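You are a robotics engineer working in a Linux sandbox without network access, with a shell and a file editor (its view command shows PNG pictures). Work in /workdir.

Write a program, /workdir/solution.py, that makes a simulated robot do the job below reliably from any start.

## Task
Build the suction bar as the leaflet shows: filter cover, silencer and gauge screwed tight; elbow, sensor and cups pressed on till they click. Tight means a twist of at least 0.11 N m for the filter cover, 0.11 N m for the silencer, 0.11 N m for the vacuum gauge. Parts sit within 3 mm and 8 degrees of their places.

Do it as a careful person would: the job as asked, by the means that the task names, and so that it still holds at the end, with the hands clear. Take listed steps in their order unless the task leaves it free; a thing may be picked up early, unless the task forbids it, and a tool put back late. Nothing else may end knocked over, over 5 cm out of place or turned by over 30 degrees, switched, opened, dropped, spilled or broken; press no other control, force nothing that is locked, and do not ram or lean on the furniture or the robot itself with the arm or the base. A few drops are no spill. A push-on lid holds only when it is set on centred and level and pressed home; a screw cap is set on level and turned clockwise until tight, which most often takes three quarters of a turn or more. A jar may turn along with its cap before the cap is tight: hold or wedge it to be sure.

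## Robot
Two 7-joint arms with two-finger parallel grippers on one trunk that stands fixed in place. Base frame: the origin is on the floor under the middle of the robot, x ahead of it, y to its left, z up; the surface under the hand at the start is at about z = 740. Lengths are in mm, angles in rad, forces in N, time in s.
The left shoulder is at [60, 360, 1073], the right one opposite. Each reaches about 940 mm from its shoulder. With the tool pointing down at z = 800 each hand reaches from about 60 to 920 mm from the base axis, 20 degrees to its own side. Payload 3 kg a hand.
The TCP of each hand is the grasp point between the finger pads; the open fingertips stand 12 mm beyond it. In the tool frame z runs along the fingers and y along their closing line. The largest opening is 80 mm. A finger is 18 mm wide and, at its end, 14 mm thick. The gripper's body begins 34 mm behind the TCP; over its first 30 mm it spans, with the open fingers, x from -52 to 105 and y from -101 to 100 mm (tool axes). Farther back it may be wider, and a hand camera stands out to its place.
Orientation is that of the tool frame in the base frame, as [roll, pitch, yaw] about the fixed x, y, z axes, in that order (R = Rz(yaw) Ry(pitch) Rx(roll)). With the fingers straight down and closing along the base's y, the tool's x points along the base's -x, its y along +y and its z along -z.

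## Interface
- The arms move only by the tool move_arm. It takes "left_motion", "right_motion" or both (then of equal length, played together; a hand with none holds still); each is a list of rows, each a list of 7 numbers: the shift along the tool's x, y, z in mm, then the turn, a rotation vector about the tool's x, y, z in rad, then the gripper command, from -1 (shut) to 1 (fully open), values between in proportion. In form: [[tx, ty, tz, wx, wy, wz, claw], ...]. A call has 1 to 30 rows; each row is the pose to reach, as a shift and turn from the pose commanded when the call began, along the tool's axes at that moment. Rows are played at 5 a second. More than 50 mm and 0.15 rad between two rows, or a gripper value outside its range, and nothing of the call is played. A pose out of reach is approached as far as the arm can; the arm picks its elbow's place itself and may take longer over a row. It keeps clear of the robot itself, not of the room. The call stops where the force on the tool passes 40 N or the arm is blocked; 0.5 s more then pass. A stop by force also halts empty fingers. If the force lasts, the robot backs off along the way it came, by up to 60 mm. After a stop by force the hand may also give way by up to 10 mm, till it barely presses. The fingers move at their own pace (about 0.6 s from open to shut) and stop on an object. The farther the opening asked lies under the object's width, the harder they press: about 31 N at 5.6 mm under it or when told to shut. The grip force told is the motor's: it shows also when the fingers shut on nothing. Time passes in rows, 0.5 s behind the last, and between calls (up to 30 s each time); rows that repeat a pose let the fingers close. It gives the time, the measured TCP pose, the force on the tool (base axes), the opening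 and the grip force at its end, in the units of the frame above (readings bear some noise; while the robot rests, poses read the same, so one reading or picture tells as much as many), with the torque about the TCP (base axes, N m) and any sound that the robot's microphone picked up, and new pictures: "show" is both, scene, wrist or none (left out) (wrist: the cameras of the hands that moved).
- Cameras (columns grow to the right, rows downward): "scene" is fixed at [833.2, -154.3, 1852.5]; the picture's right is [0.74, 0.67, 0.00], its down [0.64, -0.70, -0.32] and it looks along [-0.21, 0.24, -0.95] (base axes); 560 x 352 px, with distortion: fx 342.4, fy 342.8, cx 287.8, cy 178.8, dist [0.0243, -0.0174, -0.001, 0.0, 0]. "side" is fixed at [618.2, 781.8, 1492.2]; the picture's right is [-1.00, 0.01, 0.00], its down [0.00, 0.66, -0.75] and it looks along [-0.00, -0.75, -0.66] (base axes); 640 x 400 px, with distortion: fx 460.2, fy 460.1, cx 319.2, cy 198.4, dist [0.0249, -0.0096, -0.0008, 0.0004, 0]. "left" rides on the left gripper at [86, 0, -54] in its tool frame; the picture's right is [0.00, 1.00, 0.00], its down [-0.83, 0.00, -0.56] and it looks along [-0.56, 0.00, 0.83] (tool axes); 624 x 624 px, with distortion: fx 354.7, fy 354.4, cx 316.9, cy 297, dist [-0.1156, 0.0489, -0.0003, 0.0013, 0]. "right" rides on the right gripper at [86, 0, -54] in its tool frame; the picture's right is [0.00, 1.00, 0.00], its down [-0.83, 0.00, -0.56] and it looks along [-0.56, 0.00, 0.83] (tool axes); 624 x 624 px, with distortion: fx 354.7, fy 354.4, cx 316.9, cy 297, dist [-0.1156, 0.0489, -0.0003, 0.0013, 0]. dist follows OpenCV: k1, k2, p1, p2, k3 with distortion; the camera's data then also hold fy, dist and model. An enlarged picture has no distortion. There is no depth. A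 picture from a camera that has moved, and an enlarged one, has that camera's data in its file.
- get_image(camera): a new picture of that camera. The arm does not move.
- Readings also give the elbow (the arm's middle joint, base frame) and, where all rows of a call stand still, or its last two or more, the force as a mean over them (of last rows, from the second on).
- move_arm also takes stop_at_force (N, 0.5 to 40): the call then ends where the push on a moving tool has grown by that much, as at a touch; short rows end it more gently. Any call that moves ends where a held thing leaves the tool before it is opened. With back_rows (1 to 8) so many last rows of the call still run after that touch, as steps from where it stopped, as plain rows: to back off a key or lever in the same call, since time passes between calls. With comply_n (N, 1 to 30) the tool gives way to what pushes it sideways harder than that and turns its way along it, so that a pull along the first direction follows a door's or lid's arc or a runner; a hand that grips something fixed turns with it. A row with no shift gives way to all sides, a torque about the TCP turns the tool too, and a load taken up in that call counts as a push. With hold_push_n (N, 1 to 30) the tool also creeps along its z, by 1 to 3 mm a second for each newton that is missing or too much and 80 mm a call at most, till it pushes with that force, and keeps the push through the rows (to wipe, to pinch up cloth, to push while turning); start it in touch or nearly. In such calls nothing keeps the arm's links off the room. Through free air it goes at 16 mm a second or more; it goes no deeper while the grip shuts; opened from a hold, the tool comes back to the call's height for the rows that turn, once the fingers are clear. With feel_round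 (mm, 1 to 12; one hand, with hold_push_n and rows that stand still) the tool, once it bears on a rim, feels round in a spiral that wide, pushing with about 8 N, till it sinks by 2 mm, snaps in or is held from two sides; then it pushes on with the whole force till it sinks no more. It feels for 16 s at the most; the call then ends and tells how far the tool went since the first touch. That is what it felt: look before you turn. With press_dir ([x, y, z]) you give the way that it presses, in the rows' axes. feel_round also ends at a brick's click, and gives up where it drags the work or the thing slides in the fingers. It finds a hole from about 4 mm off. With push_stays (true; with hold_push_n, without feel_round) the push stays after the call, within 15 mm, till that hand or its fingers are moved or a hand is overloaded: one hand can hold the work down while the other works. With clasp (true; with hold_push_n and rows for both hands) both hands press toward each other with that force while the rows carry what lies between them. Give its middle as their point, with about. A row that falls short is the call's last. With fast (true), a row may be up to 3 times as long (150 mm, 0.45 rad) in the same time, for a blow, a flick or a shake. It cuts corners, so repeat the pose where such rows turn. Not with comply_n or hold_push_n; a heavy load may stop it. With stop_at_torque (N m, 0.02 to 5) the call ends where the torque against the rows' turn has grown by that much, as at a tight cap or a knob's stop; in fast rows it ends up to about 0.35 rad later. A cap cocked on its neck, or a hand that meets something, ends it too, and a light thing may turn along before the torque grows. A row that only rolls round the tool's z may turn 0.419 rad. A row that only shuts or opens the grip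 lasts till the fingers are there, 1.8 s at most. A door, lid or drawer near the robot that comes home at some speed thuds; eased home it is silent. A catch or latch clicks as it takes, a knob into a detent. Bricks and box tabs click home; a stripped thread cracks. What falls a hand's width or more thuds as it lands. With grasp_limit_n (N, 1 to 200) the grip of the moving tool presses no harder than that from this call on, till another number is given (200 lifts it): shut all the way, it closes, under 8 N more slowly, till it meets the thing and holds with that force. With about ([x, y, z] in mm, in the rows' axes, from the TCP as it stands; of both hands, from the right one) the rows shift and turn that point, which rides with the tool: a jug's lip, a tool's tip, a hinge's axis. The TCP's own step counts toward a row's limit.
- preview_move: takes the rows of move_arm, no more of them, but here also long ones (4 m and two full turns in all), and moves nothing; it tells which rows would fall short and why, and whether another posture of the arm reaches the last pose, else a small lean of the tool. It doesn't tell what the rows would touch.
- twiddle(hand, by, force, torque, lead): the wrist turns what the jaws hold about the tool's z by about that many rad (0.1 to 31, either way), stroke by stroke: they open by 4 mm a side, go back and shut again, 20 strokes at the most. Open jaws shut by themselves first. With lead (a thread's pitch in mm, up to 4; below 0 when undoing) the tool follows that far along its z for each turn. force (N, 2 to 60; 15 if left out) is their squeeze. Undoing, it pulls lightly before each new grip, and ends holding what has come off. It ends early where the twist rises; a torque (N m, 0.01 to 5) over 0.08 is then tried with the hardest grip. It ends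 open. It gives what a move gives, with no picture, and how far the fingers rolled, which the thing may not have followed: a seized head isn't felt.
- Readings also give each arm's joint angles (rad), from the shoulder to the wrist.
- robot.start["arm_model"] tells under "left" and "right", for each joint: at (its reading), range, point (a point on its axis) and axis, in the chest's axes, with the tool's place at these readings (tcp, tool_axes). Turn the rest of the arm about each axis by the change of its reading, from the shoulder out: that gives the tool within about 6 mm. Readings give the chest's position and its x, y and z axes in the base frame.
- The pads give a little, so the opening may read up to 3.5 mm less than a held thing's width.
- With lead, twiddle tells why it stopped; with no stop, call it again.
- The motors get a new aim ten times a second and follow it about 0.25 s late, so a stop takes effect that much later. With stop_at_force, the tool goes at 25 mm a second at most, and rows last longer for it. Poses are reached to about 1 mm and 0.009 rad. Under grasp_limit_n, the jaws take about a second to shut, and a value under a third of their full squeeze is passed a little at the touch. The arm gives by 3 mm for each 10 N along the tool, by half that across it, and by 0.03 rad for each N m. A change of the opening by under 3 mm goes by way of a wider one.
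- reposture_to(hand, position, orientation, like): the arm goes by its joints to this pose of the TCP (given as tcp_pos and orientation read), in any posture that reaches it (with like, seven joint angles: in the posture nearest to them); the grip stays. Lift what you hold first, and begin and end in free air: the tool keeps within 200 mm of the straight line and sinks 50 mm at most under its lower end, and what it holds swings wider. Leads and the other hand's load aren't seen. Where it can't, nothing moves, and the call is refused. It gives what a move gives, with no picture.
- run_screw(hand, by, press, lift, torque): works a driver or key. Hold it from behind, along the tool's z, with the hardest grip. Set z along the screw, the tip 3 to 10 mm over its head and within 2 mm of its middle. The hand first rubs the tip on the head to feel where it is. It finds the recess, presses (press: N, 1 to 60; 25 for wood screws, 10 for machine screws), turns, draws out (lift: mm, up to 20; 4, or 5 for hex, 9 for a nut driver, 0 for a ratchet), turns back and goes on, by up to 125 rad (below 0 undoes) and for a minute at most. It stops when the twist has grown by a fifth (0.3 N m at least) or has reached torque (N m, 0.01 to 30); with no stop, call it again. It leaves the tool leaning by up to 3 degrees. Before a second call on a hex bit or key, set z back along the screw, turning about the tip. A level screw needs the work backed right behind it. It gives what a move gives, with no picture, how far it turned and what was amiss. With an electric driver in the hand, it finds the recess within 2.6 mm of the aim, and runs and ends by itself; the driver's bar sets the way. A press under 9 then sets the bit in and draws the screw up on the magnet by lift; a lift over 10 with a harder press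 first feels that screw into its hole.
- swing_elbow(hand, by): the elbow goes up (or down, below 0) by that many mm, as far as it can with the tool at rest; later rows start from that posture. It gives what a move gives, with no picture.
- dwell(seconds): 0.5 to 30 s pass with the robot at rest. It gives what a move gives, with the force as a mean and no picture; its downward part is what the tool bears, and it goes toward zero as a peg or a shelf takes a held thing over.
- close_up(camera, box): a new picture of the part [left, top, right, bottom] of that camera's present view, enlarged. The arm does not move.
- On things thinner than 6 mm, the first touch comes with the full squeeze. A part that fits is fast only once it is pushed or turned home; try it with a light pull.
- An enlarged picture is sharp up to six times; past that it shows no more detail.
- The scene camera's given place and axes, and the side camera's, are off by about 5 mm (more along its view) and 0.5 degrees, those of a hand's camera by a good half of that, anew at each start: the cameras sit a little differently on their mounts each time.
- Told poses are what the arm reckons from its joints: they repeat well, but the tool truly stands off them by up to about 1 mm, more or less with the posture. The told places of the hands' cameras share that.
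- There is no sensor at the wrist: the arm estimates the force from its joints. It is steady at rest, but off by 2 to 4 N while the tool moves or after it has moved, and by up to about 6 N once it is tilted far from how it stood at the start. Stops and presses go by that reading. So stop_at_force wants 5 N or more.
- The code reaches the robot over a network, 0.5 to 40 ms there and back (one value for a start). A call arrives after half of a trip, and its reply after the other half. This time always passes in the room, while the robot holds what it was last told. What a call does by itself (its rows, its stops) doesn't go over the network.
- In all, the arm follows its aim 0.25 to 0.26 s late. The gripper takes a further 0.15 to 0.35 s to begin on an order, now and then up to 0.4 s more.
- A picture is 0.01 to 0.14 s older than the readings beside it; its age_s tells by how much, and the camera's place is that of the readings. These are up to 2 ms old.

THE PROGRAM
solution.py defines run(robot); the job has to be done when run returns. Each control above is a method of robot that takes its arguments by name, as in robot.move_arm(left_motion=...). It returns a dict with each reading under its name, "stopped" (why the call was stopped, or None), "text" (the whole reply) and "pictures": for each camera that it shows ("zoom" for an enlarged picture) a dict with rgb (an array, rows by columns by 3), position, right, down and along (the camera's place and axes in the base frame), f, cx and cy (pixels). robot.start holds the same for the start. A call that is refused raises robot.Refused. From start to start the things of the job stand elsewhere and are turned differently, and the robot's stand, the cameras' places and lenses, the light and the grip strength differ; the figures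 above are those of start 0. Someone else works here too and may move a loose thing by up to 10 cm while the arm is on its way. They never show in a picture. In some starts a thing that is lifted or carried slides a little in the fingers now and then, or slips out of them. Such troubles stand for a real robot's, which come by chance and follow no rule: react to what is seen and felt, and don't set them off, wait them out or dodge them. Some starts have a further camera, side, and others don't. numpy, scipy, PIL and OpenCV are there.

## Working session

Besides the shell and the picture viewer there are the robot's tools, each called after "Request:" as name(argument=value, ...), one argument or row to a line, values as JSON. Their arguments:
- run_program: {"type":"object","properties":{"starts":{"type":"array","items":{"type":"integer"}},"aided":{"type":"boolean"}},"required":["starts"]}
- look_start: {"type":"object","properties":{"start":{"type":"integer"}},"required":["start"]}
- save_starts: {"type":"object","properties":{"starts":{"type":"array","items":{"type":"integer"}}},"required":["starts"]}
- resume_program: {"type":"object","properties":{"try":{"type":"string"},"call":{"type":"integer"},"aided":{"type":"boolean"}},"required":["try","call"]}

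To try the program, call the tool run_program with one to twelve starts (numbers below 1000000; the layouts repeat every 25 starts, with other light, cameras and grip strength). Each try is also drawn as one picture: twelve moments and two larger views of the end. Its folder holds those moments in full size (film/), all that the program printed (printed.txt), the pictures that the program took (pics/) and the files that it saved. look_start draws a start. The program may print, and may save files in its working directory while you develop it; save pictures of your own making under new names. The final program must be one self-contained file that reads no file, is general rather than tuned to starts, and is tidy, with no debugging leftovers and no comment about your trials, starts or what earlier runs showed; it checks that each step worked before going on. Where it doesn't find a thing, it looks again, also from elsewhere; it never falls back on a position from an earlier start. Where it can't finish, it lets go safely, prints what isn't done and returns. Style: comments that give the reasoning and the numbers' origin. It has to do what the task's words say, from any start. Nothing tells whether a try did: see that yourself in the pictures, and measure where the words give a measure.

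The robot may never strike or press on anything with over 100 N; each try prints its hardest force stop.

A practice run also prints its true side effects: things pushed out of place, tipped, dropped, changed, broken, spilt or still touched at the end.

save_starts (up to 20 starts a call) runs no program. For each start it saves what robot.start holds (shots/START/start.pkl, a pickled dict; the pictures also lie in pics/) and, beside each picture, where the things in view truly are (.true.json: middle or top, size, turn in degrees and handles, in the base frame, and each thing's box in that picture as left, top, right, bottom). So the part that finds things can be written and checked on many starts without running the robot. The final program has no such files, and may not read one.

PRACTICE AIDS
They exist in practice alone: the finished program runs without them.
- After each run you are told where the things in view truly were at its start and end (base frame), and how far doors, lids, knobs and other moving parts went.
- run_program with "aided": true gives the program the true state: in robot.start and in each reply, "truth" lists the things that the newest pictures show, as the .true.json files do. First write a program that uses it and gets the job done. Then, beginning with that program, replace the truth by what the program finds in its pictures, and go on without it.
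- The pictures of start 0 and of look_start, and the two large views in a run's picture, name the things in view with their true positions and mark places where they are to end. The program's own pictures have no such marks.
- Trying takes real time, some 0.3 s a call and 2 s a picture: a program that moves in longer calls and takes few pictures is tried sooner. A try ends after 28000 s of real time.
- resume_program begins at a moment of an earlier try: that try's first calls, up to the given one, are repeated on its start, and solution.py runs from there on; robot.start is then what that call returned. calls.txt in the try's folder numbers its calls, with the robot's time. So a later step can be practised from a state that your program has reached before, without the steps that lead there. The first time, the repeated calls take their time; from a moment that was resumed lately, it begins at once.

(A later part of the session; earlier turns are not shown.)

```bash
cd /workdir && cat src/c_vision.py
```

```text
# -------------------------------------------------------------------- seeing

class View:
    """A picture with its camera. screens are (shape, pose) pairs that stand in its way."""

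    def __init__(self, picture, mount=np.eye(4), screens=(), white=None):
        axes = np.c_[picture["right"], picture["down"], picture["along"]]
        self.told = pose(picture["position"], Rotation.from_matrix(axes).as_matrix())
        self.T = self.told @ mount
        self.screens = list(screens)
        self.focal = np.array([picture["f"], picture.get("fy", picture["f"])])
        self.centre = np.array([picture["cx"], picture["cy"]]) - 0.5  # told from a pixel's corner
        self.distortion = picture.get("dist", np.zeros(5))
        self.image = cv2.GaussianBlur(np.asarray(picture["rgb"], np.float32), (0, 0), 0.8)
        self.size = np.array(self.image.shape[1::-1])
        # Most of a picture is plain, so its median slope is that of the camera's grain.
        self.grain = max(0.5, float(np.median(norm(np.diff(self.image[::5], axis=1)))))
        self.white = self.table_colour() if white is None else white
        self.maps = {}

    @property
    def eye(self):
        return self.T[:3, 3]

    def table_colour(self):
        """The table makes up the brighter part of the colourless pixels."""
        pixels = self.image[::4, ::4].reshape(-1, 3)
        tint = np.ptp(pixels, axis=1) / (pixels.mean(1) + 1)
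        pixels = pixels[tint <= max(0.25, np.percentile(tint, 10))]
        order = np.argsort(pixels.mean(1))
        return np.median(pixels[order[int(0.6 * len(order)):int(0.9 * len(order))]], axis=0) + 1

    def project(self, points):
        p = (np.asarray(points, float) - self.eye) @ self.T[:3, :3]
        depth = np.maximum(p[..., 2], 1.0)
        x, y = np.clip(p[..., 0] / depth, -3, 3), np.clip(p[..., 1] / depth, -3, 3)
        k1, k2, p1, p2, k3 = self.distortion
        r2 = x * x + y * y
        gain = 1 + r2 * (k1 + r2 * (k2 + r2 * k3))
        bent = [x * gain + 2 * p1 * x * y + p2 * (r2 + 2 * x * x),
                y * gain + 2 * p2 * x * y + p1 * (r2 + 2 * y * y)]
        return np.stack(bent, -1) * self.focal + self.centre

    def scale(self, point):
        """Pixels per mm at a point."""
        return self.focal[0] / norm(point - self.eye)

    def holds(self, pixels):
        return ((pixels > 2) & (pixels < self.size - 3)).all(-1)

    def shows(self, points, others=()):
        """Which points are in the picture, and 1.5 mm clear of whatever stands before them."""
        shown = self.holds(self.project(points))
        for shape, T in [*self.screens, *others]:
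            back = inverse(T)
            shown &= ~shape.hides(apply(back, points), apply(back, self.eye), 1.5)
        return shown

    def read(self, values, pixels):
        """A map's values at the nearest pixels, zero outside the picture."""
        pixels = pixels.astype(np.float32)
        return cv2.remap(values, pixels, None, cv2.INTER_NEAREST, borderValue=0)

    def colour(self, name):
        """How well each pixel, from 0 to 1, fits one of the COLOURS."""
        if name == "ribbed":
            return self.ribbed
        if name not in self.maps:
            hue, saturations, brightnesses = COLOURS[name]
            h, s, v = self.tones
            miss = ((s - np.clip(s, *saturations)) / 0.05) ** 2 + (np.log(v / np.clip(v, *brightnesses)) / 0.25) ** 2
            if hue is not None:
                miss += ((np.abs(wrap(h - hue, 360)) - 5).clip(0) / 4) ** 2
            self.maps[name] = np.exp(-miss).astype(np.float32)
        return self.maps[name]

    @cached_property
    def tones(self):
        return cv2.split(cv2.cvtColor((self.image / self.white + 0.02).astype(np.float32), cv2.COLOR_RGB2HSV))

    @cached_property
    def busy(self):
        """From 0 to 1, how much the brightness ripples within a millimetre or two."""
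        grey, mm = self.image.mean(2), self.focal[0] / 200
        mean = cv2.GaussianBlur(grey, (0, 0), 1 + 0.8 * mm)
        return cv2.GaussianBlur(np.minimum(np.abs(grey - mean) / (0.06 * mean + self.grain), 1), (0, 0), 1 + mm)

    @cached_property
    def ribbed(self):
        """A spring has no colour of its own, but it ripples all over."""
        steel = cv2.GaussianBlur(self.colour("steel"), (0, 0), 1 + self.focal[0] / 200)
        return np.clip(2.5 * self.busy - 0.9, 0, 1) * steel

    def edge_field(self, blur):
        """Edges as vectors of twice their normal's angle, so that clutter sums to nothing."""
        blur = max(0.5, round(2 * blur) / 2)
        if blur not in self.maps:
            smooth = cv2.GaussianBlur(self.image, (0, 0), blur)
            gx, gy = (cv2.Sobel(smooth, -1, *order, scale=1 / 8) for order in ((1, 0), (0, 1)))
            xx, yy, xy = (np.einsum("ijk,ijk->ij", a, b) for a, b in ((gx, gx), (gy, gy), (gx, gy)))
            slope = np.sqrt(xx + yy) + 1e-6
            # Measured against its surroundings, a faint edge counts nearly as much as a bold one.
            nearby = cv2.GaussianBlur(slope, (0, 0), 3 * blur + 1.5) + self.grain / (0.5 + blur)
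            strength = np.clip(slope / nearby - 0.5, 0, 1) / slope ** 2
            self.maps[blur] = np.dstack([(xx - yy) * strength, 2 * xy * strength])
        return self.maps[blur]

    def outline(self, shape, T, others, step):
        """The edge points of a thing at T that show, their pixels, and the normals there."""
        points, directions = shape.edges(apply(inverse(T), self.eye), step)
        world = apply(T, points)
        shown = self.shows(world, others)
        world, directions = world[shown], directions[shown] @ T[:3, :3].T
        pixels = self.project(world)
        tangents = self.project(world + 0.01 * directions) - pixels
        return world, pixels, tangents[:, ::-1] * (-1, 1) / (norm(tangents)[:, None] + 1e-12)

    def moved_pixels(self, points, shifts):
        """Pixels of the points under each of many small shifts: shifts by points by 2."""
        pixels = self.project(points)
        slopes = self.project(points + np.eye(3)[:, None]) - pixels
        return pixels + (shifts @ slopes.reshape(3, -1)).reshape(len(shifts), -1, 2)

    def edge_match(self, shape, T, shifts, others, coarse):
        """How well the edges match under each shift, if they may be coarse mm off."""
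        points, _, normals = self.outline(shape, T, others, max(1.0, 2 * coarse))
        if len(points) < 8:
            return np.zeros(len(shifts))
        field = self.edge_field(coarse * self.scale(T[:3, 3]))
        nx, ny = normals.T
        wanted = np.c_[nx * nx - ny * ny, 2 * nx * ny].ravel()
        seen = self.read(field, self.moved_pixels(points, shifts))
        return seen.reshape(len(shifts), -1) @ wanted / len(points)

    def colour_match(self, kind, T, shifts):
        """How well all of a part's patches that face the camera match, under each shift."""
        eye = apply(inverse(T), self.eye)
        steep = (eye[2] - kind.height / 2) / norm(eye - kind.height / 2 * UP)
        in_sight = {"side": abs(steep) < 0.97, "top": steep > 0.45, "foot": steep < -0.45, "always": True}
        matches = []
        for colour, where, points in kind.patches:
            if where == "side":
                points = apply(spin(bearing(eye)), points)
            if not in_sight[where]:
                continue
            pixels = self.moved_pixels(apply(T, points), shifts)
            matches.append(self.read(self.colour(colour), pixels).mean(1))
            if matches[0].max() < 0.3:
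                return np.zeros(len(shifts))
        if not matches:
            return np.zeros(len(shifts))
        # A gleam may wash out any one patch.
        return np.exp(np.log(0.15 + 0.85 * np.minimum(1.3 * np.array(matches), 1)).mean(0))

    def nearest_edges(self, pixels, normals, reach):
        """How far along each normal the likeliest edge lies, and how far to trust it."""
        steps = span(reach + 1.5, 0.5)
        lines = pixels[:, None] + steps[:, None] * normals[:, None]
        tangents = normals[:, None, ::-1] * (-1, 1)
        profile = np.mean([cv2.remap(self.image, (lines + aside * tangents).astype(np.float32), None,
                                     cv2.INTER_CUBIC, borderMode=cv2.BORDER_REPLICATE)
                           for aside in (-1.5, 0, 1.5)], axis=0)
        slope = norm(profile[:, 2:] - profile[:, :-2])
        before, here, after, steps = slope[:, :-2], slope[:, 1:-1], slope[:, 2:], steps[2:-2]
        merit = ((here >= before) & (here > after)) * np.sqrt(here) * np.exp(-(steps / reach) ** 2)
        best = np.arange(len(pixels)), merit.argmax(1)
        a, b, c = before[best], here[best], after[best]
        between = np.clip(0.25 * (a - c) / np.minimum(a - 2 * b + c, -1e-6), -0.25, 0.25)
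        return steps[best[1]] + between, np.clip(b / self.grain / 2 - 0.8, 0, 1) * (merit[best] > 0)


def fit(views, shape, T, spread, others=(), reach=1.5, frame=None, expected=None):
    """Move a thing from T till its edges lie on those of the views.

    spread says how far it may shift and turn from the expected pose, along and about the axes
    of frame; reach is how many mm its edges may be off at first. Gives the pose, and the share
    of its edges that are really there.
    """
    frame = pose(T[:3, 3]) if frame is None else frame
    expected = T if expected is None else expected
    stiffness = np.diag(np.array(spread, float) ** -2)
    for reach in [*np.geomspace(reach, 0.35, 6), 0.35]:
        rows = []
        for view in views:
            scale = view.scale(T[:3, 3])
            points, pixels, normals = view.outline(shape, T, others, max(0.7, 3 / scale))
            if len(points) < 8:
                continue
            limit = max(1.2, reach * np.median(view.scale(points)))
            miss, trust = view.nearest_edges(pixels, normals, limit)
            pull = ((view.project(points + 0.01 * np.eye(3)[:, None]) - pixels) * normals).sum(2).T / 0.01
            pull = pull @ frame[:3, :3]
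            lever = np.cross(apply(inverse(frame), points), pull)
            rows.append(np.c_[np.c_[pull, lever, miss] / limit, trust])
        if not rows:
            return T, 0.0
        rows = np.vstack(rows)
        slopes, miss, trust = rows[:, :6], rows[:, 6], rows[:, 7]
        so_far = inverse(frame) @ T @ inverse(expected) @ frame
        so_far, step = np.r_[so_far[:3, 3], rotvec(so_far)], np.zeros(6)
        for _ in range(5):
            # Stray edges get little weight; neighbours err alike, so each counts for little.
            weighted = slopes.T * trust / (1 + ((miss - slopes @ step) / 0.5) ** 2) ** 2
            step = np.linalg.solve(weighted @ slopes + stiffness, weighted @ miss - stiffness @ so_far)
        T = frame @ pose(step[:3], step[3:]) @ inverse(frame) @ T
    return T, float(np.mean(trust * np.exp(-((miss - slopes @ step) / 0.6) ** 2)))


def best_matches(view, shape, poses, shifts, others, coarse, count=1):
    """The best few of all the poses under all the shifts, at most one for each pose."""
    found = []
    for T in poses:
        match = view.edge_match(shape, T, shifts, others, coarse)
        found.append((match.max(), pose(shifts[match.argmax()]) @ T))
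    return [T for _, T in sorted(found, key=lambda pair: -pair[0])[:count]]


def spot_bar(view):
    """Rough pose of the bar from its red top, and how far that patch is from the bar's size."""
    x, y = np.arange(200, 1200, 2), np.arange(-800, 800, 2)  # all that the arms can reach
    plane = grid(x, y, [TABLE + BAR_SIZE[2]]).reshape(len(x), len(y), 3)
    red = (view.read(view.colour("red"), view.project(plane)) > 0.4).astype(np.uint8)
    red = cv2.morphologyEx(red, cv2.MORPH_OPEN, np.ones((3, 3)))
    count, labels, stats, _ = cv2.connectedComponentsWithStats(red)
    if count < 2:
        return np.inf, None
    patch = plane[labels == 1 + np.argmax(stats[1:, cv2.CC_STAT_AREA])][:, :2]
    middle, sides, degrees = cv2.minAreaRect(patch.astype(np.float32))
    yaw = wrap(np.radians(degrees + 90 * (sides[0] > sides[1])), np.pi)
    return norm(np.sort(sides) - BAR_SIZE[:2]), pose((*middle, TABLE), yaw * UP)


def find_bar(view, near):
    """The bar's pose in a view, from a guess some 25 mm off, and the share of edges found."""
    poses = [near @ spin(end + yaw) for end in (0, np.pi) for yaw in span(0.06, 0.02)]
    guesses = best_matches(view, BAR, poses, grid(span(27, 3), span(27, 3), [0]), (), 2.0, count=3)
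    poses = [T @ spin(yaw) for T in guesses for yaw in span(0.01, 0.01)]
    guesses = best_matches(view, BAR, poses, grid(span(6, 1.5), span(6, 1.5), span(4, 2)), (), 1.0, count=3)
    fits = [fit([view], BAR, T, (5, 5, 5, 0.01, 0.01, 0.03), reach=3) for T in guesses]
    return max(fits, key=lambda pair: pair[1])


def calibrate(sightings):
    """The bar's pose and each hand camera's true mount, from (hand, view, bar as seen there).

    The bar stands still, so it has to come out in one place from all sides.
    """
    hands = list(dict.fromkeys(hand for hand, _, _ in sightings))
    rough = sightings[-1][2]
    rough = pose((*rough[:2, 3], TABLE), bearing(rough[:3, 0]) * UP)
    measured = []
    for hand, view, T in sightings:
        points = view.outline(BAR, T, (), 12)[0]
        measured.append((hands.index(hand), view.told, apply(inverse(T), points), apply(inverse(view.T), points)))

    def unpack(x):
        return rough @ pose(x[:3], x[3] * UP), [pose(m[:3], m[3:]) for m in x[4:].reshape(-1, 6)]

    # What the task says of the mounts; a told pose is good to about half a millimetre.
    spread = np.array([50, 50, 0.3, 0.1] + [2, 2, 2.5, 0.004, 0.004, 0.004] * len(hands))

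    def misses(x):
        bar, mounts = unpack(x)
        rows = [(apply(told @ mounts[i], seen) - apply(bar, points)).ravel() / 0.5 / np.sqrt(len(points))
                for i, told, points, seen in measured]
        return np.concatenate([*rows, x / spread])

    bar, mounts = unpack(least_squares(misses, 0 * spread, x_scale=spread).x)
    return bar, dict(zip(hands, mounts))


def rests(kind, fallen):
    """Poses in which a part rests on z = 0 with its middle over the origin."""
    poses = [spin(turn) for turn in around(24) if turn == 0 or turn < kind.period]
    for up in kind.ups if fallen else ():
        T = pose(turn=(0, -np.arccos(up[2]), 0)) @ spin(-np.arctan2(up[1], up[0]))
        T = pose((*-kind.middle(T)[:2], -kind.lowest(T))) @ T
        poses += [spin(turn) @ T for turn in around(24 if kind.period or up[2] > -0.9 else 1)]
    return poses


def spot_parts(view, kind, poses, centre, radius, levels, others):
    """Parts of a kind within about radius of centre, as (merit, pose), the best first.

    poses are the rests to try, and levels(point) the heights on which a part may rest there.
    """
    shifts = grid(span(15, 1.5), span(15, 1.5), [0])
    tiles = grid(span(radius + 14, 30), span(radius + 14, 30), [0]) + (*centre[:2], 0)
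    tiles[:, 2] = [np.mean(levels(tile)) for tile in tiles]
    middles = tiles + kind.middle(poses[-1])
    # Only near an edge and near its most telling colour is it worth matching a part.
    nearby = np.ones([int(50 * np.median(view.scale(middles)))] * 2)
    hints = np.minimum(cv2.dilate(cv2.blur(view.colour(kind.patches[0][0]), (3, 3)), nearby),
                       cv2.dilate(view.busy, nearby))
    guesses = []
    for tile, rest in itertools.product(tiles[view.read(hints, view.project(middles)[None])[0] > 0.35], poses):
        T = pose(tile) @ rest
        match = view.colour_match(kind, T, shifts)
        likely = np.flatnonzero(match > 0.25)
        if len(likely):
            match = match[likely] * view.edge_match(kind.shape, T, shifts[likely], (), 0.8)
            guesses.append((match.max(), pose(shifts[likely[match.argmax()]]) @ T))
    guesses.sort(key=lambda pair: -pair[0])
    found = []
    while guesses and guesses[0][0] > 0.06 and len(found) < 6:
        place = kind.middle(guesses[0][1])
        here = [T for _, T in guesses if norm(kind.middle(T) - place) < 15][:2 + len(poses) // 6]
        guesses = [guess for guess in guesses if norm(kind.middle(guess[1]) - place) >= 15]
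        # Along the line of sight, a part's size tells on which level it rests.
        sight = (view.eye - place) / (view.eye - place)[2]
        fits = [examine(view, kind, pose(sight * (level - kind.lowest(T))) @ T, others)
                for T in here for level in levels(place)]
        found.append(max(fits, key=lambda pair: pair[0]))
    return sorted(found, key=lambda pair: -pair[0])


def settle(view, kind, T, others, headings=(0,)):
    """Slide a part about on its level, by up to 3 mm, and turn it, to where its edges match best."""
    frame, shifts = pose(kind.middle(T)), grid(span(3, 0.5), span(3, 0.5), [0])
    if len(headings) > 1:
        poses = [frame @ spin(heading) @ inverse(frame) @ T for heading in headings]
        [T] = best_matches(view, kind.shape, poses, shifts, others, 0.75)
    return best_matches(view, kind.shape, [T @ spin(turn) for turn in around(kind.phases)], shifts, others, 0.3)[0]


def examine(view, kind, T, others):
    """Fit a part that rests near T. Gives a merit from 0 to 1, for its colours and edges, and its pose."""
    def screens():
        return [*others, *[(kind.stand, T)] * bool(kind.stand and slant(T) < 0.1)]

    T = settle(view, kind, T, screens(), span(0.1, 0.1) if kind.period or abs(T[2, 2]) < 0.99 else [0])
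    T, quality = fit([view], kind.shape, T, (3, 3, 0.1, 0.002, 0.002, 0.3), screens(), 0.8, pose(kind.middle(T)))
    shown = min(1, view.shows(apply(T, kind.shape.cloud), others).mean() / 0.6)
    still = np.zeros((1, 3))
    edges = max(0, view.edge_match(kind.shape, T, still, screens(), 0.3)[0])
    return view.colour_match(kind, T, still)[0] * np.sqrt(quality * edges) * shown, T


def find_leaflet(views, bar):
    """The pose of the leaflet's stand behind the bar, and the share of its lines found."""
    places = grid(span(40, 40) + 125, span(120, 40), [0])
    poses = [bar @ pose(place, yaw * UP) for place in places for yaw in span(0.45, 0.03)]
    shifts, others = grid(span(20, 4), span(20, 4), [0]), [(block(50, 180, 0, 30), bar)]
    guesses = [T @ pose((0, panels * 80.5, 0))  # one column of panels looks much like the next
               for view in views for T in best_matches(view, LEAFLET, poses, shifts, others, 2.5)
               for panels in (-1, 0, 1)]
    fits = [fit(views, LEAFLET, T, (9, 9, 1, 0.003, 0.01, 0.05), others, reach=6) for T in guesses]
    return max(fits, key=lambda pair: pair[1])


def bare_places(views, near, level):
    """Plain places within 90 mm of those in near, and so on the table: x, y and how far the nearest edge is."""
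    x, y = np.arange(300, 1000, 2), np.arange(-400, 400, 2)
    plane = grid(x, y, [level]).reshape(len(x), len(y), 3)
    room = np.zeros(plane.shape[:2])
    for view in views:
        plain = view.shows(plane.reshape(-1, 3)).reshape(room.shape) & (view.read(view.busy, view.project(plane)) < 0.45)
        room = np.maximum(room, 2 * cv2.distanceTransform(plain.astype(np.uint8), cv2.DIST_L2, 5))
    places = np.dstack([plane[..., :2], room])[::3, ::3].reshape(-1, 3)
    return places[KDTree(np.reshape(near, (-1, 2))).query(places[:, :2])[0] < 90]
```

```bash
cd /workdir && cat src/d_hand.py src/e_plan.py
```

```text
# ----------------------------------------------------------------- the hands
# A stance is (x, y, z, heading, lean): the pinch point between the pads, the tool's turn about
# the vertical, and its turn about the closing line. At heading 0 the camera is on the robot's
# side of the fingers; a positive lean raises the camera. The stems lie beyond the reach of an
# upright tool, so there the tool leans outward while the part hangs upright between the pads.

PINCH = 4.0           # the pinch point lies this far beyond the TCP, 8 mm short of the fingertips
FULL_OPENING = 80.0
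PLAY = 7.0            # the jaws open by this much more than a part's width to let go of it
EASY_STRETCH = 698.0  # shoulder to wrist; by the arm model the straight arm measures 719 mm
FULL_STRETCH = 715.0
ROLL_MIDDLE, ROLL_RANGE = 0.79, 2.65  # the last joint's range, less 0.2 rad at either end


def tool_axes(stances):
    """Axes of the tool, as columns, for one stance or for many."""
    stances = np.asarray(stances, float)
    return Rotation.from_euler("ZY", stances[..., 3:]).as_matrix() * (-1, 1, -1)


def tool_pose(stance):
    axes = tool_axes(stance)
    return pose(stance[:3] - PINCH * axes[:, 2], axes)


def raised(stance, by):
    return np.asarray(stance, float) + (0, 0, by, 0, 0)


def gripper_shape(opening):
    """Fingers and body as boxes in the tool's frame; the first two are the fingertips."""
    shape = Shape()
    for half_x, half_y, z0, z1, out in ((9, 7.3, -7, 12, 7.3), (10, 6, -15, -5, 14.5), (11, 7.5, -35, -15, 18.5)):
        for sign in (-1, 1):
            shape += block(half_x, half_y, z0, z1, (0, sign * (opening / 2 + out)))
    return shape + block(19, 101, -100, -33.5)


WRIST = (block(13, 17, -80, -42, (-39, 0))     # box opposite the camera
         + block(19, 15, -85, -48, (91, 0))    # camera
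         + block(30, 6, -95, -68, (50, 0))     # its stalk
         + block(60, 60, -150, -100)           # flange
         + block(140, 65, -265, -150))         # last links


class Hand:
    """One arm with its gripper and camera."""

    def __init__(self, robot, name):
        self.robot, self.name, self.reply = robot, name, robot.start
        chest = pose(robot.start["chest position"], np.transpose(robot.start["chest axes"]))
        self.shoulder = apply(chest, robot.start["arm_model"][name]["point"][0])
        self.outward = 1 if name == "left" else -1
        self.mount = np.eye(4)  # from the camera as told to the camera as it really sits
        self.white = None       # the colour that the table has in its pictures
        self.opening = FULL_OPENING
        self.aim = self.T
        self.wide = View(robot.get_image(camera=name)["pictures"][name])
        self.camera = inverse(self.T) @ self.wide.told

    @property
    def T(self):
        turn = Rotation.from_euler("xyz", self.reply[f"{self.name}_orientation"])
        return pose(self.reply[f"{self.name}_tcp_pos"], turn.as_matrix())

    @property
    def width(self):
        return self.reply[f"{self.name}_gripper_width"]

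    @property
    def heard(self):
        return str(self.reply.get("heard") or "")

    @property
    def clicked(self):
        return "snap" in self.heard or "click" in self.heard

    @property
    def stance(self):
        return self.stance_of(self.T)

    def stance_of(self, T):
        heading = bearing(T[:3, 1]) - np.pi / 2
        return self.unwound(np.r_[apply(T, PINCH * UP), heading, np.arctan2(T[2, 0], -T[2, 2])])

    def roll(self, stances):
        """How far the last joint is from the middle of its range."""
        return stances[..., 3] - bearing(stances[..., :3] - self.shoulder) + self.outward * ROLL_MIDDLE

    def unwound(self, stances):
        """The same stances with the headings counted as the last joint can reach them."""
        stances = np.array(stances, float)
        roll = self.roll(stances)
        stances[..., 3] += wrap(roll) - roll
        return stances

    def stretch(self, stances):
        """Shoulder to wrist, which by the arm model is 207 mm behind the TCP and 88 mm aside."""
        axis = tool_axes(stances)[..., 2]
        arm = stances[..., :3] - (207 + PINCH) * axis - self.shoulder
        lengthwise = (arm * axis).sum(-1)
        return np.hypot(lengthwise, norm(arm - lengthwise[..., None] * axis) - 88)

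    def within_reach(self, stance, limit=EASY_STRETCH):
        """The stance, drawn in toward the shoulder as far as it has to be."""
        stance = np.array(stance, float)
        inward = self.shoulder[:2] - stance[:2]
        for _ in range(200):
            if self.stretch(stance) <= limit:
                break
            stance[:2] += 2 * inward / norm(inward)
        return stance

    def send(self, moves, **options):
        """Play rows of shift and turn from the commanded pose. Gives why the arm stopped early, or None."""
        claw = np.clip(2 * self.opening / FULL_OPENING - 1, -1, 1)
        rows = [[float(value) for value in (*move, claw)] for move in moves]
        self.reply = self.robot.move_arm(**{f"{self.name}_motion": rows}, **options)
        # The commanded pose isn't told, so it is kept count of. A stop sets it to the measured
        # one; in free air that one scatters round it by 0.3 mm, which is averaged out.
        self.aim = self.aim @ pose(moves[-1][:3], moves[-1][3:])
        miss = inverse(self.aim) @ self.T
        free = np.any(moves) and not options
        if self.reply["stopped"] or (free and norm(miss[:3, 3]) > 1.6):
            self.aim = self.T
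        elif free:
            self.aim = self.aim @ pose(miss[:3, 3] / 3, rotvec(miss) / 3)
        return self.reply["stopped"]

    def move(self, *stances, pace=45.0, **options):
        """Go through the stances in straight lines, pace mm to a row."""
        rows, start = [], self.stance_of(self.aim)
        for number, end in enumerate(stances):
            way = end - start
            # A row may turn 0.15 rad; a repeated row keeps the arm from cutting a corner.
            count = int(max(norm(way[:3]) / pace, norm(way[3:]) / 0.135)) + 1
            rows += rows[-1:] * (number > 0)
            rows += [self.within_reach(start + way * (i + 1) / count, FULL_STRETCH + 2) for i in range(count)]
            start = end
        for first in range(0, len(rows), 30):
            moves = [inverse(self.aim) @ tool_pose(row) for row in rows[first:first + 30]]
            if self.send([np.r_[move[:3, 3], rotvec(move)] for move in moves], **options):
                break
        return self.reply["stopped"]

    def roll_to(self, stance, pace=0.4, **options):
        """Go to an upright stance by rolling about the tool's axis alone, which allows longer rows."""
        turn = self.stance_of(self.aim)[3] - stance[3]
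        end = np.r_[(inverse(self.aim) @ tool_pose(stance))[:3, 3], 0, 0, turn]
        count = min(30, int(abs(turn) / pace) + 1)
        return self.send([end * (i + 1) / count for i in range(count)], **options)

    def travel(self, stance, height):
        """Go to a stance by way of a height that clears everything, and make sure of arriving."""
        here, stance = self.stance, self.unwound(stance)
        over = [raised(end, height - end[2]) for end in (here, stance) if end[2] < height - 1]
        stopped = self.move(*over, stance)
        if not stopped and norm(self.stance[:3] - stance[:3]) > 3:
            stopped = self.move(stance)
        if stopped or norm(self.stance[:3] - stance[:3]) > 6:
            raise Trouble(f"the {self.name} hand did not get to its place ({stopped or 'out of reach'})")

    def jaws(self, opening, **options):
        """Open or shut the fingers with the arm at rest."""
        self.opening = opening
        self.send([np.zeros(6)], **options)

    def outlook(self):
        """The camera as it stands now, for working out what a picture would show."""
        self.wide.T = self.T @ self.camera @ self.mount
        self.wide.screens = [(gripper_shape(self.width), self.T)]
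        return self.wide

    def look(self):
        picture = self.robot.get_image(camera=self.name)["pictures"][self.name]
        return View(picture, self.mount, self.outlook().screens)

    def look_closely(self, point, margin):
        """An enlarged picture of a point and margin mm around it."""
        wide = self.outlook()
        side = wide.size.min()
        half = np.clip(margin * wide.scale(point), side / 12, side / 2)  # sharp up to six times
        middle = np.clip(wide.project(point), half, wide.size - half)
        box = [int(value) for value in (*(middle - half), *(middle + half))]
        picture = self.robot.close_up(camera=self.name, box=box)["pictures"]["zoom"]
        return View(picture, self.mount, wide.screens, self.white)
# ------------------------------------------------------------------ planning

LEANS = np.radians([0, 6, 12, 18, 24, 30, 36, 42, 48, -8, -16, -22, -26, -30])
APPROACH = 14.0  # the jaws come down open by this much more than a part's width


@dataclass(eq=False)
class Part:
    kind: Kind
    T: np.ndarray      # its pose as last seen
    seat: Seat = None  # the seat that it is on, fast or not

    @property
    def middle(self):
        return self.kind.middle(self.T)

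    @property
    def upright(self):
        return slant(self.T) < 0.25


@dataclass
class Grasp:
    hand: Hand
    part: Part
    stance: np.ndarray
    width: float
    held: np.ndarray  # the part's pose in the tool's frame
    cost: float

    @property
    def carried(self):
        return self.hand.T @ self.held

    @property
    def firm(self):
        """Whether the jaws are shut on the part; its width may read up to 3.5 mm less than it is."""
        return self.hand.opening == 0 and abs(self.hand.width - self.width + 1.5) < 4


@dataclass
class Obstacles:
    """What the hand has to keep clear of: points on the things, and the level of the trays."""
    cloud: np.ndarray
    floor: float

    def clearance(self, stances, opening):
        """The narrowest gap that the hand leaves in each of the stances."""
        axes, pinches = tool_axes(stances), stances[:, :3]
        reach = 150 + norm(pinches[:, :2] - pinches[0, :2]).max()
        near = (norm(self.cloud[:, :2] - pinches[0, :2]) < reach) & (self.cloud[:, 2] > pinches[0, 2] - 35)
        local = ((self.cloud[near] - pinches[:, None]) @ axes + PINCH * UP).astype(np.float32)
        local = np.ascontiguousarray(local.transpose(2, 0, 1))
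        gap = np.full(len(stances), 50.0)
        for low, high in np.float32((gripper_shape(opening) + WRIST).boxes):
            middle, half = (low + high) / 2, (high - low) / 2
            outside = (np.abs(local - middle[:, None, None]) - half[:, None, None]).max(0)
            gap = np.minimum(gap, outside.min(1, initial=50))
            if high[2] < -30:  # only the fingers may go down to the trays and the table
                lowest = pinches[:, 2] + axes[:, 2] @ (middle - PINCH * UP) - np.abs(axes[:, 2]) @ half
                gap = np.minimum(gap, lowest - self.floor)
        return gap


def easiest(hand, choices, opening, obstacles, after):
    """Of (cost, stances) choices, the stance with most room and least strain: (its cost, it), or (inf, None)."""
    best = np.inf, None
    for cost, stances in choices:
        stances = hand.unwound(stances)
        stances = stances[(hand.stretch(stances) < FULL_STRETCH) & (np.abs(hand.roll(stances)) < ROLL_RANGE)]
        if len(stances) and cost < best[0]:
            gap = obstacles.clearance(stances, opening)
            cost = (cost + ((hand.stretch(stances) - EASY_STRETCH).clip(0) / 8) ** 2
                    + ((10 - gap).clip(0) / 3) ** 2 + (stances[:, 4] / 0.45) ** 2
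                    + 0.2 * np.abs(hand.roll(stances) - hand.roll(after)))
            cost[gap < 0] = np.inf
            if cost.min() < best[0]:
                best = cost.min(), stances[cost.argmin()]
    return best


def takings(kind, T):
    """Ways to pinch a part at T: (cost, width, stances that all hold it alike)."""
    on_end, floor = abs(T[2, 2]) > 0.97, kind.lowest(T)
    for rank, pinch in enumerate([*kind.pinches, Pinch(kind.height / 2, kind.height, UP)]):
        across = np.cross(T[:3, 2], UP) if pinch.line is None else T[:3, :3] @ pinch.line
        point = apply(T, pinch.height * UP) + pinch.middle * across
        if abs(across[2]) > 0.25 or (T[2, 2] > 0.97 and pinch.height < kind.height / 2):
            continue
        families = [around(36)] if on_end and pinch.line is None else bearing(across) + [[-np.pi / 2], [np.pi / 2]]
        for lean, headings, aside in itertools.product(LEANS, families, [0] if on_end else [0, -5, 5]):
            # The corner of a fingertip, 8 mm on and 9 mm aside, has to stay over what the part lies on.
            rise = max(0, floor + 8 * np.cos(lean) + 9 * abs(np.sin(lean)) + 1 - point[2])
            if rise < 7:
                place = point + rise * UP + aside * np.cross(across, UP)
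                yield rank + abs(aside) / 2, pinch.width, np.array([(*place, heading, lean) for heading in headings])


def upright_lean(held):
    """The lean at which a held part is upright."""
    return np.arctan2(held[0, 2], -held[2, 2])


def placings(kind, held, goal, headings=around(36)):
    """Stances that have a held part stand upright at goal; a round one may have any of the headings."""
    lean = upright_lean(held)
    if kind.period:
        turn = bearing(goal[:3, 0]) - bearing(tool_axes((0, 0, 0, 0, lean)) @ held[:3, 0])
        headings = turn + np.arange(0, 6, kind.period)
    stances = np.array([(*goal[:3, 3], heading, lean) for heading in headings])
    stances[:, :3] -= tool_axes(stances) @ (held[:3, 3] - PINCH * UP)
    return stances


def onto_seat(seat, bar):
    """A destination: for a part as it is held, the (cost, stances) that put it on a seat."""
    def choices(held, _):
        # A part can be screwed only if the tool's axis is its own.
        if abs(held[1, 2]) < 0.2 and abs(upright_lean(held)) < (0.07 if seat.joint == "screw" else 1.2):
            yield 0, placings(seat.kind, held, bar @ pose((*seat.at, seat.home + seat.drop)))
    return choices


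def onto_spots(part, spots):
    """A destination: one of some free spots, with the part as nearly upright as the hand can turn it."""
    kind, tilt = part.kind, slant(part.T)

    def choices(held, taken):
        lean = upright_lean(held)
        # Let go at up to 14 degrees, every part falls back on its foot; one on its head is laid on its side.
        tilts = [(0, 0), (2, 0.12), (6, 0.24)] + [(10, 1.57), (12, 1.75)] * (tilt > 2.5)
        leans = [(cost, lean - np.sign(lean) * rest) for cost, rest in tilts if abs(held[1, 2]) < 0.2]
        for (cost, lean), (more, spot) in itertools.product([*leans, (40, taken)], spots):
            T = tool_pose(np.array([0, 0, 0, 0, lean])) @ held
            height = -kind.lowest(T)
            if height > 8 * np.cos(lean) + 9 * abs(np.sin(lean)) and -0.8 < lean < 1.15:
                yield cost + more, np.array([(*spot + height * UP, heading, lean) for heading in around(18)])
    return choices


def plan_grasp(hand, part, destination, obstacles):
    """The grasp that best suits both taking a part and setting it down at a destination, or None."""
    kind, options = part.kind, []
    turned_over = [part.T @ pose(kind.height * UP, (np.pi, 0, 0))] * (kind.reversible and not part.upright)
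    for T in [part.T, *turned_over]:
        for cost, width, stances in takings(kind, T):
            held = inverse(tool_pose(stances[0])) @ T
            if apply(held, kind.shape.cloud)[:, 2].min() > -31:  # clear of the gripper's body
                cost, stance = easiest(hand, [(cost, stances)], width + APPROACH, obstacles, hand.stance)
                options.append((cost, width, stances, T, held))
    best, limit = None, np.inf
    for cost, width, stances, T, held in sorted(options, key=lambda option: option[0]):
        if cost < limit:
            more, there = easiest(hand, destination(held, stances[0, 4]), width + PLAY, obstacles, hand.stance)
            if cost + more < limit:
                limit = cost + more
                _, stance = easiest(hand, [(0, stances)], width + APPROACH, obstacles, there)
                best = Grasp(hand, part, stance, width, inverse(tool_pose(stance)) @ T, limit)
    return best


def longest_stroke(hand, stance, opening, obstacles):
    """First and last heading of the longest clockwise turn that the open hand has room for."""
    headings = stance[3] - hand.roll(stance) - span(ROLL_RANGE - 0.1, 0.05)
    gap = obstacles.clearance(np.array([(*stance[:3], heading, 0) for heading in headings]), opening)
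    for need in (5, 3, 1):
        runs = [list(run) for free, run in itertools.groupby(range(len(gap)), lambda i: gap[i] > need) if free]
        run = max(runs, key=len, default=[])
        if len(run) > 25:
            return headings[run[0]], headings[run[-1]]
    raise Trouble("there is no room to turn the hand")
```

```bash
cd /workdir && cat src/f_bench.py
```

```text
# ----------------------------------------------------------------- the bench

FOUND = 0.4  # merit from which a match is taken for a part; stray edges give up to about 0.3


class Bench:
    """What is known of the things on the table, and the ways to find out more."""

    def __init__(self, robot):
        self.hands = [Hand(robot, "right"), Hand(robot, "left")]
        self.overviews = [View(picture) for picture in robot.start["pictures"].values()]
        self.bar = None
        self.scenery = np.zeros((0, 3))  # points on the leaflet and on the pegs that parts have left
        self.bare = np.zeros((0, 3))     # places with nothing on them: x, y and the room around
        self.loose = []                  # parts that have yet to be fitted
        self.fitted = {}                 # seat: the part on it
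        self.trail = {}                  # kind: the places where one was last seen or carried

    # -- what is where

    @property
    def table(self):
        return TABLE if self.bar is None else self.bar[2, 3]

    @property
    def parts(self):
        return [*self.loose, *self.fitted.values()]

    @property
    def skyline(self):
        return max([self.table + STEM_TOP] + [part.T[2, 3] + part.kind.height for part in self.parts])

    def home(self, seat):
        return self.bar @ pose((*seat.at, seat.home))

    def things(self, but=None):
        return [(BAR, self.bar)] + [(part.kind.shape, part.T) for part in self.parts if part is not but]

    def obstacles(self, but=None):
        cloud = np.vstack([self.scenery] + [apply(T, shape.cloud) for shape, T in self.things(but)])
        return Obstacles(cloud, self.table + TRAY)

    def screens(self, point, but=None):
        """The things that may stand in the way of a look at a point."""
        return [(shape, T) for shape, T in self.things(but)
                if norm(T[:2, 3] - point[:2]) < (260 if shape is BAR else 75)]

    def levels(self, point):
        """Heights on which a part may rest at a point."""
        over = np.max(np.abs(apply(inverse(self.bar), point)[:2]) - np.divide(BAR_SIZE[:2], 2))
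        return self.table + np.array([BAR_SIZE[2]] if over < 0 else [TRAY, 0])

    def missing(self, kind):
        return sum(seat.kind is kind for seat in SEATS) - sum(part.kind is kind for part in self.parts)

    def in_place(self, part):
        """Whether a part sits on its seat within the 3 mm and 8 degrees of the task."""
        if part is None:
            return False
        off = inverse(self.home(part.seat)) @ part.T
        turn = wrap(bearing(off[:3, 0]), part.kind.period) if part.kind.period else 0
        return norm(off[:3, 3]) < 3 and max(slant(off), abs(turn)) < np.radians(8)

    def free_spots(self, part):
        """A few places to set a part down, as (cost, place); the best are where both hands reach."""
        need = max(part.kind.radius, part.kind.height / 2) + 8
        places = self.bare[self.bare[:, 2] > need, :2]
        places = places[KDTree(self.obstacles(part).cloud[:, :2]).query(places)[0] > need + 6]
        costs, spots = norm(places - (self.bar[0, 3] - 130, 0)) / 100, []
        while len(places) and len(spots) < 5:
            best = costs.argmin()
            spots.append((costs[best], np.r_[places[best], self.table]))
            apart = norm(places - places[best]) > 70
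            places, costs = places[apart], costs[apart]
        return spots

    # -- moving about

    def go(self, hand, stance, hanging=12):
        """Bring a hand to a stance, the other one out of its way; hanging mm stand out below the pinch."""
        for other in self.hands:
            if other is not hand:
                self.park(other)
        hand.travel(stance, self.skyline + hanging + 12)

    def park(self, hand):
        """Out to its own side, well over the bench."""
        stance = np.array([*hand.shoulder[:2] + (500, 120 * hand.outward), TABLE + 240, 0, 0])
        if norm(stance[:3] - hand.stance[:3]) > 30:
            stance[3] = hand.roll(hand.stance) - hand.roll(stance)
            hand.travel(stance, self.skyline + 50)

    def gaze(self, hand, point, distance, turn=0.0, lean=0.0):
        """Hold the camera at about distance from a point, which it sees past the fingers."""
        stance = np.array([*point, bearing(point - hand.shoulder) - hand.outward * turn, lean])
        sight = np.array([-0.35, 0, 0.94])  # in the tool's axes, the middle of the picture's free part
        stance[:3] -= tool_axes(stance) @ (hand.camera[:3, 3] + distance * sight - PINCH * UP)
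        stance[2] = max(stance[2], self.skyline + 25)
        stance, obstacles = hand.within_reach(stance, EASY_STRETCH - 8), Obstacles(self.scenery, self.table)
        while obstacles.clearance(stance[None], FULL_OPENING)[0] < 40:
            stance[0] -= 10
        hand.opening = FULL_OPENING
        self.go(hand, stance)

    def nearest_hand(self, point):
        return min(self.hands, key=lambda hand: norm(hand.shoulder - point))

    # -- looking

    def survey(self, height):
        """Find the bar, set both cameras right by it, and find the leaflet, the parts and bare places."""
        shots, guesses = [], [spot_bar(view) for view in self.overviews]

        def shoot(hand):
            shots.append((hand, hand.look()))
            guesses.append(spot_bar(shots[-1][1]))
            guesses.sort(key=lambda pair: pair[0])

        for hand in self.hands:
            for aside in (310, 80):
                self.go(hand, (640, aside * hand.outward, TABLE + height, 0, 0))
                shoot(hand)
            hand.white = shots[-1][1].white
            if guesses[0][0] > 150:
                raise Trouble("the bar is nowhere to be seen")
            # Seen with the hand turned three ways, an error of its camera's mount shows itself.
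            for turn, lean in ((1.6, 0.0), (3.1, 0.4)):
                self.gaze(hand, guesses[0][1][:3, 3] + (-30, 40 * hand.outward, BAR_SIZE[2]), height, turn, lean)
                shoot(hand)
        views = [view for _, view in shots]
        outer, inner, others = views[0::4], views[1::4], views[2::4] + views[3::4]
        fits = [find_bar(view, T) for view, (_, T) in zip(inner + inner, guesses) if T is not None]
        near, _ = max(fits, key=lambda pair: pair[1])
        sightings = [(hand, view, *find_bar(view, near)) for hand, view in shots]
        sightings = [sighting[:3] for sighting in sightings if sighting[3] > 0.55]
        if len({hand for hand, _, _ in sightings}) < 2:
            raise Trouble("the bar does not look as it should")
        self.bar, mounts = calibrate(sightings)
        for hand, view in shots:
            hand.mount = mounts[hand]
            view.T = view.told @ hand.mount
        T, quality = find_leaflet(inner, self.bar)
        if quality > FOUND:
            self.scenery = apply(T @ LEAFLET_LEAN, grid([0], span(210, 10), np.arange(3, 305, 10)))
        for view in inner + outer + others:  # springs are too fine to be told in these pictures
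            ahead = view.eye + 280 * view.T[:3, 2]
            self.take_stock(view, [kind for kind in KINDS if kind is not SPRING], ahead, 280, fallen=False)
        self.trail[SPRING] = [part.middle for part in self.loose if part.kind is BUSH]  # they share a tray
        self.bare = bare_places(inner + outer, [part.T[:2, 3] for part in self.loose], self.table)

    def take_stock(self, view, kinds, centre, radius, fallen):
        """Note those parts in a view that are still missing."""
        levels = self.levels if fallen else lambda _: [self.table + TRAY]
        for kind in filter(self.missing, kinds):
            for merit, T in spot_parts(view, kind, rests(kind, fallen), centre, radius, levels, [(BAR, self.bar)]):
                known = [norm(kind.middle(T) - part.middle) < kind.radius + part.kind.radius - 4
                         for part in self.parts]
                if merit > FOUND and self.missing(kind) and not any(known):
                    self.loose.append(Part(kind, T))

    def search(self, kind, fallen):
        """Look for the missing parts of a kind in enlarged pictures: along their trail, then all over."""
        tiles = grid(span(260, 130), span(520, 130), [20]) + self.bar[:3, 3]
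        tiles = tiles[[norm((tile - self.nearest_hand(tile).shoulder)[:2]) < 960 for tile in tiles]]
        away = KDTree(np.array(self.trail.get(kind) or [self.bar[:3, 3]])[:, :2]).query(tiles[:, :2])[0]
        tiles, away = tiles[away.argsort()], np.sort(away)
        # The second look is from straight above, which also shows what lies behind the bar.
        for todo, (turn, lean) in itertools.product((tiles[away < 170], tiles[away >= 170]), ((0, 0), (2.8, 0.4))):
            while len(todo):
                hand = self.nearest_hand(todo[0])
                self.gaze(hand, todo[0], 250, turn, lean)
                seen = (norm(todo - todo[0]) < 140) & hand.outlook().shows(todo)
                for tile in todo[seen]:
                    self.take_stock(hand.look_closely(tile, 105), [kind], tile, 75, fallen)
                    if not self.missing(kind):
                        return
                todo = todo[1:][~seen[1:]]

    def relocate(self, hand, part):
        """Measure a loose part again from close by, as someone may have moved it."""
        kind = part.kind
        view = hand.look_closely(part.middle, kind.radius + 32)
        found = spot_parts(view, kind, rests(kind, not part.upright), part.middle, 0, self.levels,
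                           self.screens(part.middle, part))
        if not found or found[0][0] < 0.85 * FOUND:
            raise Trouble("it is no longer where it was")
        part.T = found[0][1]

    def measure_held(self, grasp):
        """See how a part sits in the fingers, where it may have slid or swung."""
        hand, kind, T = grasp.hand, grasp.part.kind, grasp.carried
        view = hand.look_closely(kind.middle(T), max(kind.radius, kind.height / 2) + 17)
        frame = hand.T @ pose(PINCH * UP)
        fits = [fit([view], kind.shape, T, (0.7, 1, 0.7, 0.01, 0.03, 0.1 if kind.period else 0.02), frame=frame)]
        poses = [frame @ pose(turn=(0, swing, 0)) @ inverse(frame) @ T for swing in span(0.4, 0.08)]
        shifts = grid(span(8, 1), [0], span(12, 1)) @ frame[:3, :3].T
        for guess in best_matches(view, kind.shape, poses, shifts, (), 0.5, count=3):
            moved, quality = fit([view], kind.shape, guess, (3, 1, 3, 0.01, 0.1, 0.1), frame=frame)
            # The farther it would have had to swing, the better its edges have to match.
            fits.append((moved, quality - 0.05 - 0.2 * slant(inverse(T) @ moved)))
        T, quality = max(fits, key=lambda pair: pair[1])
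        if quality > 0.25:
            grasp.held = inverse(hand.T) @ T

    def local_bar(self, grasp):
        """The bar as the camera sees it from here, so that the arm's errors are the same for part and seat."""
        others = self.things()[1:] + [(grasp.part.kind.shape, grasp.carried)]
        frame = pose(grasp.hand.stance[:3])
        T, quality = fit([grasp.hand.look()], BAR, self.bar, (1, 1, 1, 0.002, 0.002, 0.004), others, 2.5, frame)
        return T if quality > FOUND else self.bar

    def inspect(self, hand, seat):
        """The part that a hand's camera sees on a seat, all the way down or not; None if there is none."""
        kind, home = seat.kind, self.home(seat)
        view, others = hand.look_closely(kind.middle(home), kind.radius + 32), self.screens(home[:3, 3])
        poses, fits = [home @ T for T in rests(kind, False)], []
        # Some of a part's rings match at other heights too, so its home has the benefit of the doubt.
        for doubt, heights in ((0, [0]), (0.1, np.arange(3, seat.entry - seat.home + 1))):
            for T in best_matches(view, kind.shape, poses, grid([0], [0], heights), others, 0.8, count=3):
                T, quality = fit([view], kind.shape, T, (0.7, 0.7, 2, 0.02, 0.02, 0.2), others)
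                fits.append((T, quality - doubt))
        T, quality = max(fits, key=lambda pair: pair[1])
        return Part(kind, T, seat) if quality > FOUND else None
```

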